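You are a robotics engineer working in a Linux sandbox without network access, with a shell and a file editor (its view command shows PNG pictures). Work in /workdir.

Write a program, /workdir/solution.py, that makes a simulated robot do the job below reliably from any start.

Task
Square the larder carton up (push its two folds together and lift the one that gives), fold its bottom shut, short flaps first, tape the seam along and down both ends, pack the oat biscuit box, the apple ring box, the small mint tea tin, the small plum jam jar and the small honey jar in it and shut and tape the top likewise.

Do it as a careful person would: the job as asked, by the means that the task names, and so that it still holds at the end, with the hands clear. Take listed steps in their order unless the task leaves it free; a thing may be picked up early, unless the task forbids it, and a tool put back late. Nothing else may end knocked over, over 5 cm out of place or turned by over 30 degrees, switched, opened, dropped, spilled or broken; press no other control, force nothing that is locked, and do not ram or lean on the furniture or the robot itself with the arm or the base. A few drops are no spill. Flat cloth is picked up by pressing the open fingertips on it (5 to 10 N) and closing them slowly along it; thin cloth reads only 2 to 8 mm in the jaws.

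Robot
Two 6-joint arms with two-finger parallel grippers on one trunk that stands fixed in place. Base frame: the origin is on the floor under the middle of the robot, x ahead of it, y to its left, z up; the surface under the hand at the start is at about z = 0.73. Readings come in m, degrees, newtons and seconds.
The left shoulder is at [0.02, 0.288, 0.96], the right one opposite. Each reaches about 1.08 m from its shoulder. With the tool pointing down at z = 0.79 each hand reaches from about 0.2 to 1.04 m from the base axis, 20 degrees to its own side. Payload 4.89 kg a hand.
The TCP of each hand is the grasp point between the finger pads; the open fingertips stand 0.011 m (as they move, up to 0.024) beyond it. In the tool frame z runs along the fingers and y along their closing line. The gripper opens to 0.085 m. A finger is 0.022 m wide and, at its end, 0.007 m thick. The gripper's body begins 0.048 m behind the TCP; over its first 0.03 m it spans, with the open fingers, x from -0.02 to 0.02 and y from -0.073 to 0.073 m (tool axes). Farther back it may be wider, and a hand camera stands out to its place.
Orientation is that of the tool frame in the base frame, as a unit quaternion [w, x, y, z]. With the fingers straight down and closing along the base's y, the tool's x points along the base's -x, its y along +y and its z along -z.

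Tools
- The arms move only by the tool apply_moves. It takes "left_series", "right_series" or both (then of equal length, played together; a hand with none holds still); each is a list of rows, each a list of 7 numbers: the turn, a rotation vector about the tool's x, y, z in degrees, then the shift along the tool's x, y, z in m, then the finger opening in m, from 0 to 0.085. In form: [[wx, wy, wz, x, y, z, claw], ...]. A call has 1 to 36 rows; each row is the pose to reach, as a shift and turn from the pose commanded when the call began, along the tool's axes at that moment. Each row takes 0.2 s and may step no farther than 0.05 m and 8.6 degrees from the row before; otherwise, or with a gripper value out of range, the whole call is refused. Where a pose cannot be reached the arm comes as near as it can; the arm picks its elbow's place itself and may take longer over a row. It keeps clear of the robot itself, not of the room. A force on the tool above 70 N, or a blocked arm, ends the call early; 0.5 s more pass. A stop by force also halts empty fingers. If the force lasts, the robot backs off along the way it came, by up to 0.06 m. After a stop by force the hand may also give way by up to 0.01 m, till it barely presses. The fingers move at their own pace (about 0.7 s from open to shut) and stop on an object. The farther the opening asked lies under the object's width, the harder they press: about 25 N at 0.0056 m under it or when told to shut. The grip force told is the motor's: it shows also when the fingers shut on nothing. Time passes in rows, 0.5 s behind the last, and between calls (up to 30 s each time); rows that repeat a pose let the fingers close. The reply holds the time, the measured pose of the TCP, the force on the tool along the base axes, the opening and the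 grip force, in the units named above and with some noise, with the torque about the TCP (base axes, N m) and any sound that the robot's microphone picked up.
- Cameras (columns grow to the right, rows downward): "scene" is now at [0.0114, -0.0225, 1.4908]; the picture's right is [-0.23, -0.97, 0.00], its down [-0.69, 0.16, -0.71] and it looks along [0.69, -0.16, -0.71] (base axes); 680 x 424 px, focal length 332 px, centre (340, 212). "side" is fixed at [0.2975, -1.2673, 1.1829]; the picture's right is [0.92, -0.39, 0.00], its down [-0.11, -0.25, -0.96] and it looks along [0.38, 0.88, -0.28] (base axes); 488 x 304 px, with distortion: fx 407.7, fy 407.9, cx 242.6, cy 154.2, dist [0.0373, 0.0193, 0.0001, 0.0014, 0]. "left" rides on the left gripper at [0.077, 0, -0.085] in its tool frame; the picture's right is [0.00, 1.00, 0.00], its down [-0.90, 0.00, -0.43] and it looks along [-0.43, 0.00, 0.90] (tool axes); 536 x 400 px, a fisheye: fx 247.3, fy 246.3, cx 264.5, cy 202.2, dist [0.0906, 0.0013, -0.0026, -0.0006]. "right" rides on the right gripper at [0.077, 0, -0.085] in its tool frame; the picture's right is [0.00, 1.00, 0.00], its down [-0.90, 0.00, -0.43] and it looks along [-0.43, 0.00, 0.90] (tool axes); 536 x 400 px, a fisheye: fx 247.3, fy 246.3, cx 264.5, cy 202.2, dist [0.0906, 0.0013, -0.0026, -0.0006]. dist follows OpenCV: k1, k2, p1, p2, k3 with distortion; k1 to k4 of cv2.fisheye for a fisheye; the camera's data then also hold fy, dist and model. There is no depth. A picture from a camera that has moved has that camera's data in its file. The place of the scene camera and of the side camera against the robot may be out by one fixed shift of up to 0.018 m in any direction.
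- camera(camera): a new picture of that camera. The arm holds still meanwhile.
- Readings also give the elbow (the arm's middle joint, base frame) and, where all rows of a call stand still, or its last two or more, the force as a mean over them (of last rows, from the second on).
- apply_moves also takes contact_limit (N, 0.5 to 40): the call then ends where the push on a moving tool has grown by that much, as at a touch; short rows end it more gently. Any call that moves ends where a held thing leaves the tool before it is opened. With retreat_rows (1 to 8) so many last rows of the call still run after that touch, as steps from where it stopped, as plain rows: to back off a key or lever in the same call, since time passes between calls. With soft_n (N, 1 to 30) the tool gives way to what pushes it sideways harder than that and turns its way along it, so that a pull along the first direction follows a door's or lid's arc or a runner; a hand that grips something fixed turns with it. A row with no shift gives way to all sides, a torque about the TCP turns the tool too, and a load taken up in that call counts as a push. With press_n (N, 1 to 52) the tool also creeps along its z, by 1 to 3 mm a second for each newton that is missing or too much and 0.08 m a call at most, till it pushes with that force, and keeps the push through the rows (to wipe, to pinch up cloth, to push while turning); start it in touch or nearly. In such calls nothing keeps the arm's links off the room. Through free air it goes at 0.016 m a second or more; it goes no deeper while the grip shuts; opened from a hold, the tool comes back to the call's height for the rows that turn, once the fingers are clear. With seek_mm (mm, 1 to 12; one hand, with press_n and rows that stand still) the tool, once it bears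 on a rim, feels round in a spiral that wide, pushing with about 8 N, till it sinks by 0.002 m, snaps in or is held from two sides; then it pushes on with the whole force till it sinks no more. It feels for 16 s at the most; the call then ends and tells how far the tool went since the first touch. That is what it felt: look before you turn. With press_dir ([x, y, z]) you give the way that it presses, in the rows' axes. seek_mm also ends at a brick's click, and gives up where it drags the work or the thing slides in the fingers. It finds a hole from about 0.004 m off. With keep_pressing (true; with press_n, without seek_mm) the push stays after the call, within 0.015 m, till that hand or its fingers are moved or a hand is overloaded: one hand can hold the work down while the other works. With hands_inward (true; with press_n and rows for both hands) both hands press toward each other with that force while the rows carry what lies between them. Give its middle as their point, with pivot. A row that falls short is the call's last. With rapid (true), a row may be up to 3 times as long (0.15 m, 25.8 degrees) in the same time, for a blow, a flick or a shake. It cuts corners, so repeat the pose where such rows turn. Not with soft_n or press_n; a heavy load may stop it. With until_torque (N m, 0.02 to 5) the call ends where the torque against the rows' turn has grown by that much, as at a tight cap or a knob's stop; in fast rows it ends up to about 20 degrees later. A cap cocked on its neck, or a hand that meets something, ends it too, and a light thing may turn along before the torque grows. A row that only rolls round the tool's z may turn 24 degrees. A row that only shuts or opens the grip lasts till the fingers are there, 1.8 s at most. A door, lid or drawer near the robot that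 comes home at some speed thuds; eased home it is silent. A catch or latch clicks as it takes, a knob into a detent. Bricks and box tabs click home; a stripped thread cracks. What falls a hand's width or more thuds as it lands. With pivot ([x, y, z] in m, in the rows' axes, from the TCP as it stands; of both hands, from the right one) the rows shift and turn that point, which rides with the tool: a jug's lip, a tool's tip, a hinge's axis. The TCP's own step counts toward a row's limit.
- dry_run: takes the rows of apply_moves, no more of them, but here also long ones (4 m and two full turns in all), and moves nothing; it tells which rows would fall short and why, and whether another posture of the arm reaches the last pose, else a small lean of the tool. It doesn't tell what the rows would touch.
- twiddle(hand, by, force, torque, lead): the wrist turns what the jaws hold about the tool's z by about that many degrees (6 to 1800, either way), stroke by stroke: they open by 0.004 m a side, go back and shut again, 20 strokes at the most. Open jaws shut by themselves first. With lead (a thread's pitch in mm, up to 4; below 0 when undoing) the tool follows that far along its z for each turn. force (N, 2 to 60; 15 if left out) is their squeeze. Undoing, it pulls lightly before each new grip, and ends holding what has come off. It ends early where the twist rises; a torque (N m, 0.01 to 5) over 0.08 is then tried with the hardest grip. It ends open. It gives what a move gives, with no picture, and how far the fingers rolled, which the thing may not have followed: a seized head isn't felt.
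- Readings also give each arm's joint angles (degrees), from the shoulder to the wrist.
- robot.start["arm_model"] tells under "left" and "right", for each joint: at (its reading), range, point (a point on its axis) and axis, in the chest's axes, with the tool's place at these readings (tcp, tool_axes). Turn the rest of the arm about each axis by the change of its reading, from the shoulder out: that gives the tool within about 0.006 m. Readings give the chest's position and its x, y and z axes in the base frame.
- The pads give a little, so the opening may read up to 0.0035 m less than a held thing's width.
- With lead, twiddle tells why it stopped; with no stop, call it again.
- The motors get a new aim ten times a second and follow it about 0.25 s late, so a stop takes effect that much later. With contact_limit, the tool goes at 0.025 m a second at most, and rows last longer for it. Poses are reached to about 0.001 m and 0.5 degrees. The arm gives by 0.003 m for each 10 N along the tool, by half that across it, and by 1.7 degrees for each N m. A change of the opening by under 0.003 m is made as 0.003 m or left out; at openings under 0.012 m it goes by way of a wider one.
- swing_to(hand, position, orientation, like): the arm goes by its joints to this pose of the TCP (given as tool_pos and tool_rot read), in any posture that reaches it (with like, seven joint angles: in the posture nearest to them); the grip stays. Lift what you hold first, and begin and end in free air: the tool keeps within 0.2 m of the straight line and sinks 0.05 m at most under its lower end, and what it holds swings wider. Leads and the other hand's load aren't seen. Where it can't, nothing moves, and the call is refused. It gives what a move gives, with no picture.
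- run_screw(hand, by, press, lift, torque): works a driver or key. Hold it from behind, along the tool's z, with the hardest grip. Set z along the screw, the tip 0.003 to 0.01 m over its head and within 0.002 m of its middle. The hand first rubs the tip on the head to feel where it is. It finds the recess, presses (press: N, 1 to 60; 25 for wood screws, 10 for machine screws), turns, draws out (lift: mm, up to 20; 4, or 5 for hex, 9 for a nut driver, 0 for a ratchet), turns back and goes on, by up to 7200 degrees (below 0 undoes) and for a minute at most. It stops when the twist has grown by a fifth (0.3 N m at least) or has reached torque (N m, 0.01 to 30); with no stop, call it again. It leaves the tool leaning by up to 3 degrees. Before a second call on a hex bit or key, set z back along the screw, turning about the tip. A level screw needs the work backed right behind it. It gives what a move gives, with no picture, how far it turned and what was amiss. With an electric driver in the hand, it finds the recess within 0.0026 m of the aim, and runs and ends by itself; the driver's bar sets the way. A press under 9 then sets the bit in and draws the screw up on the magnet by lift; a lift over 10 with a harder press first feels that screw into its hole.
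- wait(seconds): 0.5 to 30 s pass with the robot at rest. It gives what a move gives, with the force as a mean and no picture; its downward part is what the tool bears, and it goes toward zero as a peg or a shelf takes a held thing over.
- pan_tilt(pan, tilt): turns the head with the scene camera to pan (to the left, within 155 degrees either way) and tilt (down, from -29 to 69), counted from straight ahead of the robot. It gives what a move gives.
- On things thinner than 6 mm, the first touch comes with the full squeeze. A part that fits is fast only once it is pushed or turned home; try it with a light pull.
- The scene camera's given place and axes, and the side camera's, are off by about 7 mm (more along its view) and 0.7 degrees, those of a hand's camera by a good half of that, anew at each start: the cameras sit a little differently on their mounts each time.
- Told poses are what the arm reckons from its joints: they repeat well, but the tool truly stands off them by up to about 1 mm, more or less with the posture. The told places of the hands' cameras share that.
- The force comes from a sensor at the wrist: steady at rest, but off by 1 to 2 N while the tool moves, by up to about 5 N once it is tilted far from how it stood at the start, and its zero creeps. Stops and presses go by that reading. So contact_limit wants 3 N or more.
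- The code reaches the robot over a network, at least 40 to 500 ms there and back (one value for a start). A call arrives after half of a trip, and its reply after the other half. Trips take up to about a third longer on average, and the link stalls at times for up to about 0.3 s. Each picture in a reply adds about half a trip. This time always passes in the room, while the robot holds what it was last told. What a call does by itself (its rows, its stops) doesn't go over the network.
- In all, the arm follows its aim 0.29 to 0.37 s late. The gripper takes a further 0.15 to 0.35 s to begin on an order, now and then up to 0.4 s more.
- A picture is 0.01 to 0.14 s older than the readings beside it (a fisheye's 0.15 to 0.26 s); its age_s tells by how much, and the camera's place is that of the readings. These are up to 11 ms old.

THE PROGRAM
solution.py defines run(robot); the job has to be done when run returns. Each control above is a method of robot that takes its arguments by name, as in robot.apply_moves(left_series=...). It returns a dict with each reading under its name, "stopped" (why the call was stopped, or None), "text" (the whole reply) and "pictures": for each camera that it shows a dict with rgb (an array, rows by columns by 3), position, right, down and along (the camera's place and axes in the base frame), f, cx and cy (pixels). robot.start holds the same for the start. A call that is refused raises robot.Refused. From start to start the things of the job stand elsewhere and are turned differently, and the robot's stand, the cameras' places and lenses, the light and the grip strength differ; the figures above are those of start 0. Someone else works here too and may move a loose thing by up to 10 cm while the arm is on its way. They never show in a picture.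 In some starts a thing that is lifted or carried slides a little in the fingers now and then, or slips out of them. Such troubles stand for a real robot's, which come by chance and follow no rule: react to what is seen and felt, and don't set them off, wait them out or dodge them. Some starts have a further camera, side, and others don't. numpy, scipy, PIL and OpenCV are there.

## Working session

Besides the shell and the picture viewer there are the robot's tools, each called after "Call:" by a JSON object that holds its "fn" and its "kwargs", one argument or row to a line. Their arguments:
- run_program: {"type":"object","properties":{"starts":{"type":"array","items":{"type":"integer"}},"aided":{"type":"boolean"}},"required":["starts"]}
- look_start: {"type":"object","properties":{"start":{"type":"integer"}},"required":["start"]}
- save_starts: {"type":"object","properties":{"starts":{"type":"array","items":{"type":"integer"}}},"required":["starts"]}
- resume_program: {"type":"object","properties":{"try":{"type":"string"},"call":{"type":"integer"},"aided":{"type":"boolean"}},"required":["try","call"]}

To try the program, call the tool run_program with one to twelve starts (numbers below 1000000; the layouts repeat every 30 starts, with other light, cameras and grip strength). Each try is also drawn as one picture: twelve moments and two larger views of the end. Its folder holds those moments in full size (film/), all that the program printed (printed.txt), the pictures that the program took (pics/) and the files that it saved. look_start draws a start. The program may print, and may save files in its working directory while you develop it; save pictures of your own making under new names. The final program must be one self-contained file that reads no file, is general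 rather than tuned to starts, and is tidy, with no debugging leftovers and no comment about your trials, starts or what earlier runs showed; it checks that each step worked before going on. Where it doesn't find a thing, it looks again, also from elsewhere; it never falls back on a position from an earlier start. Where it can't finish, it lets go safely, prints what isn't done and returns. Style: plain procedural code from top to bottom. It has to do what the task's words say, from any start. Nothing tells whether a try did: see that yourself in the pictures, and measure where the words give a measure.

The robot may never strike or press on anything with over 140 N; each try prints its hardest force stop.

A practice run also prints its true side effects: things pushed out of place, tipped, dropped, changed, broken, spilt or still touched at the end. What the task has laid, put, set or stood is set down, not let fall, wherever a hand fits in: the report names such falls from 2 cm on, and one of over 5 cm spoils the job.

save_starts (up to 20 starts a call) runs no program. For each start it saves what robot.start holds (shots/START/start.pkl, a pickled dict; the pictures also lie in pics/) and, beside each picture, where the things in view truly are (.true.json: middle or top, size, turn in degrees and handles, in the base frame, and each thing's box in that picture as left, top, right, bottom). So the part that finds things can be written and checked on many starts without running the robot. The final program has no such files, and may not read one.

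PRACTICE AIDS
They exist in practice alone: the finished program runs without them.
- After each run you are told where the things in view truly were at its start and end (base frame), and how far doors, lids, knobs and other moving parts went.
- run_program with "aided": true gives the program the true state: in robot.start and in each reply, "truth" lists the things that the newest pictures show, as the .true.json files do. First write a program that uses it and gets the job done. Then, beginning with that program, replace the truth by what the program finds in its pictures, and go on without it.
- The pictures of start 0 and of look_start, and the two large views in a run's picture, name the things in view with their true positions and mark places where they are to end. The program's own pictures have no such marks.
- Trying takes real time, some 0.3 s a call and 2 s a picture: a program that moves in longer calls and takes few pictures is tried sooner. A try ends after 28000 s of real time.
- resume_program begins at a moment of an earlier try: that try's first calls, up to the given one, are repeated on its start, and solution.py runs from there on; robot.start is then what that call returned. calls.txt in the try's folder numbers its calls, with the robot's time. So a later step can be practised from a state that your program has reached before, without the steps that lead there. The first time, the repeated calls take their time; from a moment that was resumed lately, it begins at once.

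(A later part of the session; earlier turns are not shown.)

View /tmp/v.png

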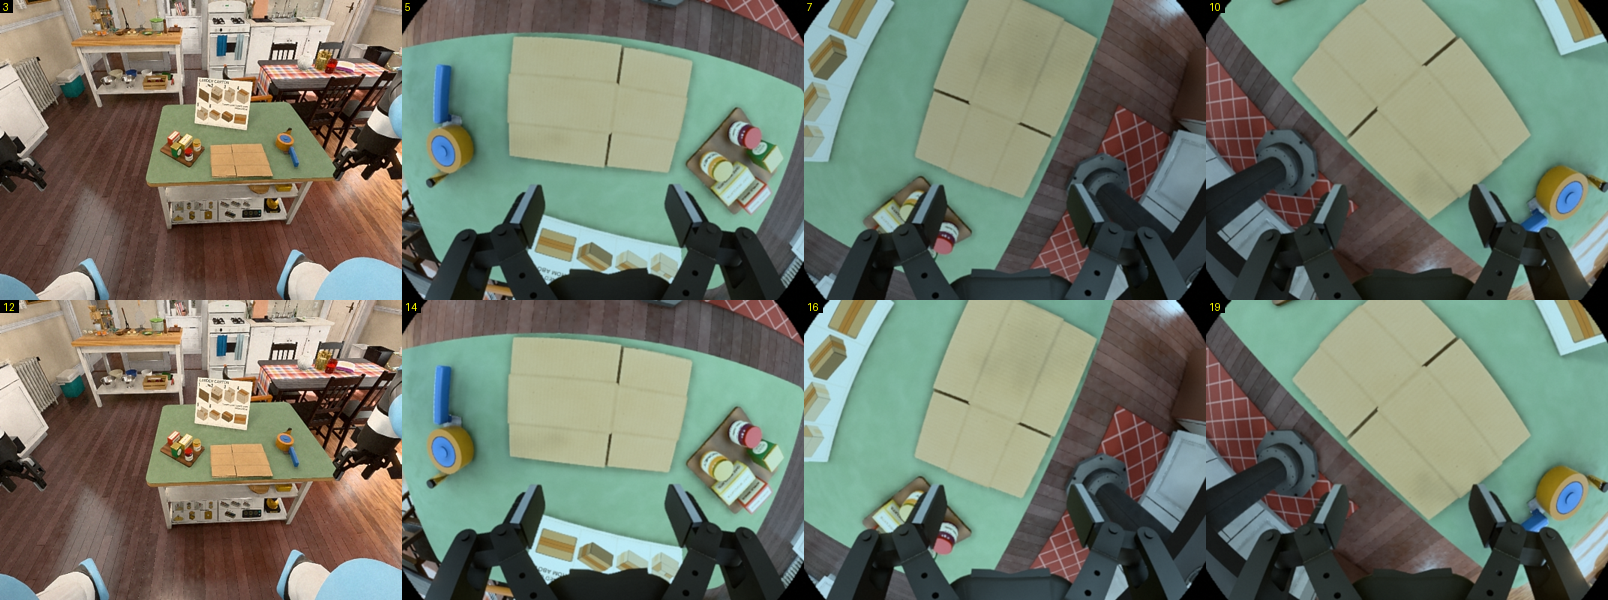

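```bash
cd /workdir; ls; wc -l src/*.py
```

```text
__pycache__
build.sh
cam.py
coarse.pkl
data.py
dev.py
ed.py
exp_drop.py
exp_edge.py
exp_from.py
exp_gunback.py
exp_gundrop.py
exp_lay.py
exp_long.py
exp_looks.py
exp_peek.py
exp_square.py
exp_stand.py
exp_tape1.py
fake.py
fakeall.sh
feas.py
final.py
final_065.py
g1.py
g10.py
g11.py
g2.py
g3.py
g4.py
g5.py
g6.py
g7.py
g8.py
g9.py
lay.py
leaf.pkl
lib.py
main.py
offs.sh
ov.py
pics
rec.py
rolls.py
runs
sheet.py
shots
show.py
solution.py
src
src_057
src_062
src_064
src_065
src_071
src_076
src_081
src_085
start0
strip.py
t102.py
t102b.py
t103.py
t136.py
t140.py
t140b.py
t147.py
t148.py
t151.py
t157.py
t_close.py
t_col.py
t_crowd.py
t_crowd2.py
t_false.py
t_fit.py
t_flap.py
t_goods.py
t_gunfull.py
t_gunreach.py
t_gunroom.py
t_hue2.py
t_hues.py
t_jaws.py
t_laid.py
t_lay.py
t_leaf.py
t_leaf2.py
t_left.py
t_margin.py
t_rim.py
t_rim2.py
t_rimreach.py
t_rr2.py
t_slide.py
t_stance.py
t_table.py
tru.py
vis.py
walls.py
work.pkl
wrapper.py
  274 src/a_base.py
  273 src/b_sight.py
  107 src/c_find.py
  278 src/d_carton.py
  394 src/e_tape.py
  231 src/f_pack.py
   98 src/g_run.py
 1655 total
```

```bash
cd /workdir; cat src/a_base.py src/b_sight.py
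```

```text
"""Square a flat carton up, shut and tape its bottom, pack five groceries, shut and tape its top.

Lengths are in metres and angles in degrees. A pose on the table is (x, y, yaw). The carton's
own x runs along its seam, away from the left arm. A hand's aim is (position, axes, opening).
"""
from functools import partial
from itertools import product

import cv2
import numpy as np
from scipy.optimize import minimize
from scipy.spatial.transform import Rotation

A = np.array
X, Y, UP = np.eye(3)
TABLE = 0.73
BOARD = 0.01
CLEAR = 1.07
OPEN = 0.085
BASE = {'left': A([0.06, 0.42, 0.96]), 'right': A([0.06, -0.42, 0.96])}
JOINT_RANGE = A([[-165, 165], [-90, 107], [18, 159], [-61, 268], [15, 165], [-172, 172]])
CAMERA_IN_TOOL = A([0.077, 0, -0.085])

# The carton: inner half sizes, flaps, and the creases' distances from the middle of the walls.
HALF_X, HALF_Y, FLAP, CARD = 0.11, 0.075, 0.075, 0.0034
SHORT_CREASE, LONG_CREASE = 0.0465, 0.0505
MIDDLE = {'bottom': 0.8557, 'top': 0.7822}
FLOOR = TABLE + 2 * CARD

# The tape gun as it lies: x from handle to nose, z up from its middle.
GUN_MIDDLE = 0.029
GUN_GRIP = A([-0.053, -0.017, -0.002])
GUN_KNOB = A([0.036, 0.008, 0.0515])
GUN_NOSE = A([0.153, -0.051, -0.029])
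ROLLER = A([0.142, -0.051, -0.001])
ROLLER_RADIUS = 0.012
GUN_SLANT, GUN_TIP = 42, 54
TAB = 0.058

# The goods in packing order, with their places in the carton: along the seam, and on which side of it.
PLACES = {'oat biscuit box': (-0.049, -1), 'apple ring box': (0.054, -1), 'mint tea tin': (0.0, 1),
          'plum jam jar': (-0.067, 1), 'honey jar': (0.067, 1)}
HUES = dict(zip(PLACES, ('yellow', 'ruddy', 'green', 'ruddy', 'yellow')))
LIFT = 0.09

# Holds on the goods: the tilt across the closing line, the jaws' slack, and how much higher than usual the fingertips go.
PLAIN, TIGHT = [(0, 0.02, 0)], [(0, 0.008, 0)]
SHALLOW, TILTED = [(0, 0.02, 0.006), (0, 0.02, 0.012)], [(-20, 0.02, -0.006), (20, 0.02, -0.006)]

STATE = {}


class Failed(Exception):
    """A step did not work."""


# ---------------------------------------------------------------- geometry

def unit(v):
    return A(v, float) / np.linalg.norm(v)


def level(v):
    return unit([v[0], v[1], 0])


def cos(angle):
    return np.cos(np.radians(angle))


def sin(angle):
    return np.sin(np.radians(angle))


def rot(axis, angle):
    return Rotation.from_rotvec(unit(axis) * angle, degrees=True).as_matrix()


def turn_between(first, second):
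    return Rotation.from_matrix(first.T @ second).as_rotvec(degrees=True)


def frame(fingers, camera):
    """Tool axes with the fingers along one direction and the camera toward another."""
    z = unit(fingers)
    x = unit(camera - z * np.dot(camera, z))
    return np.column_stack([x, np.cross(z, x), z])


def placed(points, pose, height=TABLE):
    return A(points, float) @ rot(UP, pose[2]).T + [pose[0], pose[1], height]


def axes_of(pose):
    return rot(UP, pose[2]).T[:2]


def beyond(opening):
    """How far the fingertips stand beyond the TCP."""
    return np.sqrt(0.05715 ** 2 - (opening / 2 - 0.0062) ** 2) - 0.0333


def tip_at(point, axes, opening=0.0, across=(0, 0)):
    """The aim that brings the fingertips, or a point across their end, to this point."""
    return point - axes @ [*across, beyond(opening)], axes, opening


def shifted(aim, shift):
    return aim[0] + shift, aim[1], aim[2]


def joints_for(hand, position, axes):
    """The six joint angles for a tool pose, or None where the arm cannot take it."""
    side = np.sign(BASE[hand][1])
    z = axes[:, 2]
    wrist = position - 0.242 * z - BASE[hand]
    heading = np.degrees(np.arctan2(wrist[1], wrist[0]) + side * np.arcsin(min(1, 0.134 / np.hypot(*wrist[:2]))))
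    out, across = rot(UP, heading).T[:2]
    link = np.cross(across, unit(np.dot(z, across) * across - z))
    x, y = np.dot(wrist - 0.1 * link, out), wrist[2] - 0.1 * link[2]
    bend = (x * x + y * y - 0.425 ** 2 - 0.392 ** 2) / (2 * 0.425 * 0.392)
    if abs(bend) > 1:
        return None
    elbow = np.arccos(bend)
    lift = np.arctan2(x, y) - np.arctan2(0.392 * np.sin(elbow), 0.425 + 0.392 * bend)
    pitch = (lift + elbow - np.arctan2(-link[2], np.dot(link, out)) + 1.33) % (2 * np.pi) - 1.33
    roll = np.arctan2(side * np.dot(np.cross(link, axes[:, 0]), z), -np.dot(link, axes[:, 0]))
    return np.append(-side * heading, np.degrees([lift, elbow, pitch, np.arccos(-side * np.dot(z, across)), roll]))


def skeleton(hand, joints):
    """The arm's bends from the elbow to the TCP, and the tool's axes."""
    side = np.sign(BASE[hand][1])
    out, across = rot(UP, -side * joints[0]).T[:2]
    lift, forearm = joints[1], joints[1] + joints[2]
    link = cos(forearm - joints[3]) * out - sin(forearm - joints[3]) * UP
    z = -side * cos(joints[4]) * across - sin(joints[4]) * np.cross(link, across)
    limbs = [0.425 * (sin(lift) * out + cos(lift) * UP), 0.392 * (sin(forearm) * out + cos(forearm) * UP),
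             -side * 0.134 * across, 0.1 * link, 0.242 * z]
    return BASE[hand] + np.cumsum(limbs, axis=0), frame(z, rot(-side * z, joints[5]) @ -link)


def reaches(hand, *aims):
    """Whether the arm can go through these aims without a jump of its wrist."""
    before = None
    for aim in aims:
        joints = joints_for(hand, *aim[:2])
        if joints is None or np.any(joints < JOINT_RANGE[:, 0]) or np.any(joints > JOINT_RANGE[:, 1]):
            return False
        if before is not None and abs(joints[5] - before[5]) > 180:
            return False
        before = joints
    return True


def first_in_reach(hand, choices, aims_for):
    for choice in choices:
        if reaches(hand, *aims_for(choice)):
            return choice
    raise Failed(f'the {hand} hand cannot reach')


# ---------------------------------------------------------------- motion

def read_aim(hand):
    reply = STATE['reply']
    w, x, y, z = reply[hand + '_tool_rot']
    return A(reply[hand + '_tool_pos'], float), Rotation.from_quat([x, y, z, w]).as_matrix(), STATE[hand][2]


def force(hand):
    return A(STATE['reply'][hand + '_contact_force'], float)


def rows_along(way, step, turn):
    rows = [{hand: STATE[hand] for hand in way[0]}]
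    for goal in way:
        start = rows[-1]
        turns = {hand: turn_between(start[hand][1], goal[hand][1]) for hand in goal}
        count = max(max(np.linalg.norm(goal[hand][0] - start[hand][0]) / step, np.linalg.norm(turns[hand]) / turn, 1) for hand in goal)
        for share in np.linspace(0, 1, int(np.ceil(count - 1e-6)) + 1)[1:]:
            rows.append({hand: (start[hand][0] + share * (goal[hand][0] - start[hand][0]),
                                start[hand][1] @ Rotation.from_rotvec(share * turns[hand], degrees=True).as_matrix(),
                                goal[hand][2]) for hand in goal})
    return rows[1:]


def play(way, step=0.04, turn=8.0, hold=0, touch=None):
    """Take one or both hands through a list of {hand: aim}. Tells whether a touch ended it."""
    rows = rows_along(way, step, turn)
    rows += rows[-1:] * hold
    while rows:
        part, rows = rows[:36], rows[36:]
        call = {'contact_limit': touch} if touch else {}
        for hand in part[0]:
            position, axes, _ = STATE[hand]
            call[hand + '_series'] = [[*turn_between(axes, row[hand][1]).tolist(), *(axes.T @ (row[hand][0] - position)).tolist(),
                                       float(row[hand][2])] for row in part]
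        STATE['reply'] = STATE['robot'].apply_moves(**call)
        STATE.update(part[-1])
        STATE['heard'] += STATE['reply']['text'].partition('heard')[2].partition('\n')[0]
        stop = STATE['reply']['stopped']
        for hand in part[0]:
            position, axes, _ = read_aim(hand)
            slack = 0.003 if f'{hand} hand out of reach' in STATE['reply']['text'] else 0.04
            if np.linalg.norm(position - STATE[hand][0]) > slack or np.linalg.norm(turn_between(axes, STATE[hand][1])) > 10:
                stop = stop or f'the {hand} hand cannot reach'
        if stop:
            STATE.update({hand: read_aim(hand) for hand in (BASE if STATE['reply']['stopped'] else part[0])})
            if 'as much as was asked' in stop:
                return True
            if 'left the tool' not in stop:
                raise Failed(stop)
            if any(hand in stop for hand in STATE['put down']):
                STATE['put down'] = {}
                raise Failed('it slipped out of the fingers')
            done = np.argmin([sum(np.linalg.norm(row[hand][0] - STATE[hand][0]) for hand in row) for row in part])
            rows = rows_along(part[done:] + rows, step, turn)
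    return False


def move(hand, *aims, **options):
    return play([{hand: aim} for aim in aims], **options)


def nudge(hand, shift, **options):
    return move(hand, shifted(STATE[hand], shift), **options)


def set_jaws(hand, opening):
    move(hand, (*STATE[hand][:2], opening), hold=3)
    return STATE['reply'][hand + '_width']


def raised(hand, aim, height):
    """The aim brought up to a height; drawn toward the shoulder, and rolled off the wrist's stop, as far as the reach needs."""
    joints = joints_for(hand, *aim[:2])
    roll = 0 if joints is None else joints[5]
    lift = UP * max(0, height - aim[0][2])
    home = level(BASE[hand] - aim[0])
    for turn, pull in product((0, 20, -20), np.arange(0, 0.3, 0.01)):
        high = aim[0] + lift + pull * home, aim[1] @ rot(UP, turn), aim[2]
        if reaches(hand, high) and abs(joints_for(hand, *high[:2])[5] - roll) < 180:
            return high
    raise Failed(f'the {hand} hand cannot reach')


def travel(hand, aim, height=CLEAR):
    """Up, across by the joints, and down to the aim. There, in free air, any drift of the commanded pose is taken out."""
    start, end = raised(hand, STATE[hand], height), raised(hand, aim, height)
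    first, last = joints_for(hand, *start[:2]), joints_for(hand, *end[:2])
    way = [start]
    for share in np.linspace(0, 1, 120)[1:-1]:
        (*_, position), axes = skeleton(hand, first + share * (last - first))
        if np.linalg.norm(position - way[-1][0]) > 0.034 or np.linalg.norm(turn_between(way[-1][1], axes)) > 6.4:
            way.append((position, axes, aim[2]))
    move(hand, *way, end, aim, step=0.045, turn=8.4, hold=2)
    position, axes, _ = read_aim(hand)
    note('arrived', hand, (position - aim[0]) * 1000, turn_between(axes, aim[1]))
    if np.linalg.norm(position - aim[0]) > 0.0025 or np.linalg.norm(turn_between(axes, aim[1])) > 0.6:
        STATE[hand] = read_aim(hand)
        move(hand, aim, hold=2)


def parking(hand):
    return BASE[hand] * [6, 1.2, 1.15], frame(-UP, -X), OPEN


def park(*hands):
    for hand in hands:
        if np.linalg.norm(STATE[hand][0] - parking(hand)[0]) > 0.01:
            travel(hand, parking(hand))


# ---------------------------------------------------------------- sight

def within(values, low, high, soft):
    return np.clip(np.minimum(values - low, high - values) / soft + 0.5, 0, 1).astype(np.float32)


def develop(picture):
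    """A picture's camera data and colour layers. Colours count relative to the green table."""
    rgb = np.log(cv2.GaussianBlur(picture['rgb'].astype(np.float32), (0, 0), 0.7) + 4)
    red, blue, light = rgb[..., 0] - rgb[..., 1], rgb[..., 2] - rgb[..., 1], rgb[..., 1]
    green = (red < 0.02) & (red > -0.3) & (blue < -0.12) & (blue > -0.45) & (light > 3.6)
    usual = [np.median(layer[green]) for layer in (red, blue, light)] if green.sum() > 1500 else (-0.12, -0.26, 5.0)
    red, blue, light = red - usual[0], blue - usual[1], light - usual[2]
    lit = within(light, -1.7, 9, 0.4)
    table = within(red, -0.2, 0.13, 0.06) * within(blue, -0.2, 0.13, 0.06) * lit
    mint = within(red, -9, -0.12, 0.08) * within(light, -2.5, 9, 0.4)
    scarlet = within(red + blue, 0.6, 9, 0.2) * within(light + red, 0.1, 9, 0.2)
    wood = within(red, 0.08, 0.62, 0.06) * within(blue, 0.25 * light - 0.17, 0.11, 0.08) * within(light, -9, -0.05, 0.1)
    return {
        'eye': A(picture['position'], float),
        'axes': np.column_stack([picture['right'], picture['down'], picture['along']]),
        'focal': (picture['f'], picture.get('fy', picture['f'])),
        'centre': (picture['cx'], picture['cy']),
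        'fisheye': picture['dist'] if picture.get('model') == 'fisheye' else None,
        'table': table,
        'goods': np.clip(1 - table - wood + mint, 0, 1),
        'card': within(red, 0.16, 0.65, 0.2) * within(blue, -0.7, 0.07, 0.14) * lit,
        'blue': within(blue - red, 0.42, 9, 0.3) * lit,
        'orange': np.clip(2 * (red - blue), 0, 2.2).astype(np.float32) * lit,
        'tape': within(blue, -9, -0.22, 0.1) * within(red, 0.4, 1.2, 0.1),
        'red': scarlet,
        'ruddy': within(red, 0.7, 9, 0.1),
        'yellow': within(blue - 0.25 * light, -9, -0.25, 0.1) * within(red, 0.15, 0.7, 0.1),
        'green': mint,
        'label': within(red + blue, -9, 0.6, 0.2),
        'white': within(blue, 0.08, 0.5, 0.06) * within(light, 0.15, 9, 0.1),
        'bright': (3 * light + 1.5 * red).astype(np.float32),
    }


def remounted(view, error):
    """The view with its camera shifted and turned on its mount."""
    return dict(view, eye=view['eye'] + view['axes'] @ error[:3],
                axes=view['axes'] @ Rotation.from_rotvec(error[3:], degrees=True).as_matrix())


def snap(camera):
    view = remounted(develop(STATE['robot'].camera(camera=camera)['pictures'][camera]), STATE['mount'][camera])
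    return dict(view, eye=view['eye'] + STATE['scene shift']) if camera == 'scene' else view


def look(hand, target, height, swivel=35):
    """Bring a hand's camera over a point, as nearly as the arm reaches, and take a picture."""
    out = level(target - BASE[hand])

    def aim(pull):
        eye = target + UP * height - out * pull
        axes = frame(target - eye, rot(UP, -swivel * np.sign(BASE[hand][1])) @ out) @ rot(Y, 10)
        return eye - axes @ CAMERA_IN_TOOL, axes, OPEN
    travel(hand, first_in_reach(hand, map(aim, np.arange(0, 0.5, 0.02)), lambda a: [a]))
    return snap(hand)


def pixels(view, points):
    seen = (points - view['eye']).astype(np.float32) @ view['axes'].astype(np.float32)
    if view['fisheye'] is None:
        scale = 1 / np.maximum(seen[..., 2], 1e-3)
    else:
        off = np.hypot(seen[..., 0], seen[..., 1]) + 1e-9
        angle = np.arctan2(off, seen[..., 2])
        scale = angle * np.polyval([*view['fisheye'][::-1], 1], angle * angle) / off
    return [(view['centre'][i] + view['focal'][i] * scale * seen[..., i]).astype(np.float32) for i in (0, 1)]


def sample(view, layer, points):
    """A layer's values where these points appear; nan outside the picture."""
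    columns, rows = pixels(view, points.reshape(-1, points.shape[-2], 3))
    return cv2.remap(view[layer], columns, rows, cv2.INTER_LINEAR, borderValue=np.nan).reshape(points.shape[:-1])


def outline(view, parts, gap, count):
    """About count points so many pixels inside and outside the outline that these convex parts show together."""
    ahead = unit(parts[0].mean(0) - view['eye'])
    across = frame(ahead, view['axes'][:, 0])[:, :2]
    hulls = []
    for rays in (part - view['eye'] for part in parts):
        hulls.append(rays[cv2.convexHull((rays @ across / (rays @ ahead)[:, None]).astype(np.float32), returnPoints=False).ravel()])
    first, second = np.vstack(hulls), np.vstack([np.roll(hull, -1, 0) for hull in hulls])
    outward = np.cross(second, first)
    spans = np.linalg.norm(outward, axis=1) + 1e-12
    outward /= spans[:, None]
    run = np.append(0, np.cumsum(spans / np.sum(first * second, axis=1)))
    at = (np.arange(count * len(parts)) + 0.5) / (count * len(parts)) * run[-1]
    edge = np.searchsorted(run, at) - 1
    points = first[edge] + (second - first)[edge] * ((at - run[edge]) / np.diff(run)[edge])[:, None]
    step = outward[edge] * gap / view['focal'][0] * np.linalg.norm(points, axis=1)[:, None]
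    starts = np.cumsum([0] + [len(hull) for hull in hulls[:-1]])
    shown = (np.maximum.reduceat((points + step) @ outward.T, starts, axis=1) > 0).all(1)
    return view['eye'] + (points - step)[shown], view['eye'] + (points + step)[shown]


def agreement(view, body, pose, gap=3, count=160, shifts=0):
    """How well a body, {layer: convex parts}, matches the picture at this pose: up to 1."""
    scores = []
    for layer, parts in body.items():
        inside, outside = (sample(view, layer, rim + shifts) for rim in outline(view, [placed(part, pose) for part in parts], gap, count))
        scores.append(np.nan_to_num(np.clip(inside - outside, -0.3, 1)).mean(-1))
    return np.mean(scores, axis=0)


def polish(score, start, steps):
    size = len(steps)
    options = {'initial_simplex': np.vstack([np.zeros(size), np.eye(size)]), 'xatol': 0.04, 'adaptive': True}
    best = minimize(lambda v: -score(start + v * A(steps)), np.zeros(size), method='Nelder-Mead', options=options)
    return start + best.x * A(steps)


def search(view, body, guess, span, turn, step):
    """The best pose of a body within span and turn of a guess, and its agreement."""
    pose = A(guess, float)
    corners = corners_of(body)
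    size = np.hypot(corners[:, 0], corners[:, 1]).max()
    pixel = np.linalg.norm(placed(corners, pose).mean(0) - view['eye']) / view['focal'][0]
    for _ in range(2):
        line = np.arange(-span, span + step / 2, step)
        shifts = box(line, line, [0])
        yaws = pose[2] + np.linspace(-turn, turn, 2 * int(np.radians(turn) * size / step / 1.5 + 0.5) + 1)
        scores = A([agreement(view, body, [*pose[:2], yaw], max(1.5, step / pixel), 40, shifts[:, None]) for yaw in yaws])
        i, j = np.unravel_index(scores.argmax(), scores.shape)
        pose = np.append(pose[:2] + shifts[j, :2], yaws[i])
        span, turn, step = 2 * step, min(turn, np.degrees(3 * step / size)), step / 2
    pose = polish(lambda p: agreement(view, body, p, 1.5), pose, [0.002, 0.002, np.degrees(0.002 / size)])
    return pose, agreement(view, body, pose)


# ---------------------------------------------------------------- the things' shapes

def box(xs, ys, zs):
    return np.stack(np.meshgrid(xs, ys, zs, indexing='ij'), -1).reshape(-1, 3).astype(float)


def slab(half_x, half_y, *heights):
    return box([-half_x, half_x], [-half_y, half_y], heights)


def disc(x, y, radius, *heights):
    return A([[x + radius * cos(angle), y + radius * sin(angle), z] for angle in range(0, 360, 15) for z in heights])


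def corners_of(body):
    return np.vstack([part for parts in body.values() for part in parts])


def lying_carton(angle, shut=False):
    """The carton on a long wall, its short walls raised by this angle; origin under that wall."""
    near, far = LONG_CREASE + FLAP, LONG_CREASE + (CARD if shut else FLAP)
    half = HALF_X + CARD * sin(angle)
    lower = box([-half, half], [-near, far], [0, CARD])
    return {'card': [np.vstack([lower, lower + [2 * HALF_Y * cos(angle), 0, 2 * HALF_Y * sin(angle) + CARD]])]}


def standing_carton(end, skew=0, far=0, near=0, left=0, right=0):
    """The carton with that end up, skewed and with its short and long flaps folded by these angles."""
    middle = MIDDLE[end] - TABLE
    parts = [slab(HALF_X, HALF_Y, 0, 2 * CARD)] if end == 'top' else []
    for side, short, long in ((1, far, left), (-1, near, right)):
        parts += [part * [side, side, 1] for part in (
            box([HALF_X, HALF_X + CARD], [-HALF_Y, HALF_Y], [0, middle + SHORT_CREASE]),
            box([-HALF_X, HALF_X], [HALF_Y, HALF_Y + CARD], [0, middle + LONG_CREASE]),
            box([0, CARD], [CARD - HALF_Y, HALF_Y - CARD], [0, FLAP]) @ rot(Y, short) + [HALF_X, 0, middle + SHORT_CREASE],
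            box([-HALF_X, HALF_X], [0, CARD], [0, FLAP]) @ rot(X, -long) + [0, HALF_Y, middle + LONG_CREASE])]
    return {'card': [part @ [[1, 0, 0], [sin(skew), cos(skew), 0], [0, 0, 1]] for part in parts]}


def on_rim(points):
    """Where points of the gun are when it stands on the rim of its roll and the end of its handle."""
    return (points - GUN_KNOB * [1, 1, 0]) @ (rot(Y, -21) @ rot(X, -90)).T + 0.0545 * UP


FLAT_CARTON = {'card': [np.vstack([box([-0.11], [-0.1255, 0.1255], [0, CARD]), box([-0.111], [-0.1215, 0.1215], [0.007]),
                                   box([0.04, 0.259], [-0.1255, 0.1255], [0.0125]), box([0.259], [-0.1215, 0.1215], [0.005])])]}
GUN = {'blue': [disc(0.036, 0.008, 0.0365, 0.0515), box([-0.153, -0.032], [-0.028, -0.006], [0.009, 0.049])],
       'orange': [disc(0.036, 0.008, 0.0545, 0.008, 0.0535)]}
TAPE_WEB = [np.vstack([disc(*ROLLER[:2], ROLLER_RADIUS, -0.024, 0.024), box([0.084], [0.033], [-0.024, 0.024])])]
GUN_ON_RIM = {'blue': [on_rim(GUN['blue'][1] - GUN_MIDDLE * UP)], 'orange': [on_rim(GUN['orange'][0] - GUN_MIDDLE * UP), on_rim(TAPE_WEB[0])]}


def stance(name, size, turn, top=None, grip=None):
    """One way for one of the goods to stand, or to lie after a fall.

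    It has a size, a turn either way that covers all its yaws, looks to know it by, and a place for the fingertips.
    """
    length, width, height = size
    if 'jar' not in name:
        body = slab(length / 2, width / 2, 0, height)
    elif top:
        body = np.vstack([disc(0, 0, width / 2, 0, 0.045), disc(0, 0, 0.0235, height)])
    else:
        body = disc(0, 0, 0.025, -length / 2, length / 2) @ rot(Y, 90) + height / 2 * UP
    return {'name': name, 'size': A(size), 'turn': turn, 'looks': [top] * bool(top) + [{'goods': [body]}],
            'grip': grip or height - 0.018, 'aside': 0.022 if top else 0.036}


UPRIGHT = [
    stance('oat biscuit box', (0.095, 0.05, 0.042), 90, {'bright': [slab(0.0475, 0.025, 0.042)]}),
    stance('apple ring box', (0.085, 0.045, 0.05), 90, {'red': [slab(0.0425, 0.0225, 0.05)], 'label': [slab(0.0375, 0.0168, 0.05)]}),
    stance('mint tea tin', (0.051, 0.051, 0.068), 45, {'bright': [slab(0.0241, 0.0241, 0.068)]}),
    stance('plum jam jar', (0.052, 0.052, 0.062), 0, {'red': [disc(0, 0, 0.0235, 0.062)]}),
    stance('honey jar', (0.052, 0.052, 0.062), 0, {'bright': [disc(0, 0, 0.0235, 0.062)]}),
]
FALLEN = [
    stance('oat biscuit box', (0.095, 0.042, 0.05), 90, {'bright': [slab(0.0475, 0.021, 0.05)]}),
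    stance('apple ring box', (0.085, 0.05, 0.045), 90, {'red': [slab(0.0425, 0.025, 0.045)], 'label': [slab(0.0375, 0.0193, 0.045)]}),
    stance('mint tea tin', (0.068, 0.051, 0.051), 90),
    stance('plum jam jar', (0.062, 0.052, 0.052), 90, grip=0.019),
    stance('honey jar', (0.062, 0.052, 0.052), 90, grip=0.019),
]


def on_stand(looks, stand):
    return {layer: [part + stand * UP for part in parts] for layer, parts in looks.items()}


def hue_of(view, thing):
    """The most telling colour that shows where the thing is taken to be."""
    corners = placed(corners_of(thing['looks'][-1]), thing['pose'], TABLE + thing['stand'])
    inside = corners.mean(0) + (corners - corners.mean(0)) * np.linspace(0.2, 0.9, 12)[:, None, None]
    return next((hue for hue in ('ruddy', 'green', 'yellow') if np.nan_to_num(sample(view, hue, inside)).mean() > 0.06), None)


def match(view, thing, looks, near, span, turn):
    """The thing where these looks fit best: with its pose, the height of what it stands on, and the agreement.

    By its outline alone it is known if its colour shows or, where glare hides all colour, if the fit is close.
    """
    pose, _ = search(view, on_stand(looks, thing.get('stand', BOARD / 2)), near, span, turn, 0.004)
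    ring = placed(disc(0, 0, thing['size'][0] / 2 + 0.012, 0), pose)
    stand = thing.get('stand', BOARD * (np.nansum(sample(view, 'table', ring)) < 0.55 * np.nansum(1 - sample(view, 'goods', ring))))
    pose, score = search(view, on_stand(looks, stand), pose, 0.008, min(turn, 4), 0.002)
    thing = dict(thing, pose=pose * [1, 1, turn > 0], stand=stand)
    hue = hue_of(view, thing)
    coloured = hue == HUES[thing['name']]
    known = coloured or 'goods' not in looks or hue is None and score > 0.85
    return dict(thing, score=score, coloured=coloured, known=known, vague='goods' in looks and 'box' in thing['name'])


def blotted(view, points):
    """The view with the convex body of these points taken out of the goods' layers."""
    rim = cv2.convexHull(np.column_stack(pixels(view, outline(view, [points], 2, 40)[1])).astype(np.int32))
    return dict(view, **{layer: cv2.fillConvexPoly(view[layer].copy(), rim, float('nan')) for layer in ('red', 'label', 'bright', 'goods')})


def find_goods(view, names, near):
    """{name: thing}, the best matches first: of the upright tops, then, with those blotted out, of all stances and looks.

    A box's outline is much the same on either face, so its top counts for more.
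    """
    found = {}
    for least, stances, count in ((0.87, UPRIGHT, 1), (0.58, UPRIGHT + FALLEN, 2)):
        things = [match(view, way, looks, [*near[:2], 0], 0.22, way['turn'])
                  for way in stances if way['name'] in names and way['name'] not in found for looks in way['looks'][:count]]
        for thing in sorted(things, key=lambda thing: 0.25 * thing['vague'] - thing['score']):
            taken = any(name == thing['name'] or apart(thing, other) < 0.04 for name, other in found.items())
            if thing['known'] and thing['score'] > least and not taken and distance_to(STATE['table']['top'] & ~STATE['table']['leaflet'], thing['pose']) < 0.03:
                found[thing['name']] = thing
                view = blotted(view, placed(corners_of(thing['looks'][0]), thing['pose'], TABLE + thing['stand']))
    return found


def apart(thing, other):
    return np.linalg.norm(thing['pose'][:2] - other['pose'][:2])
```

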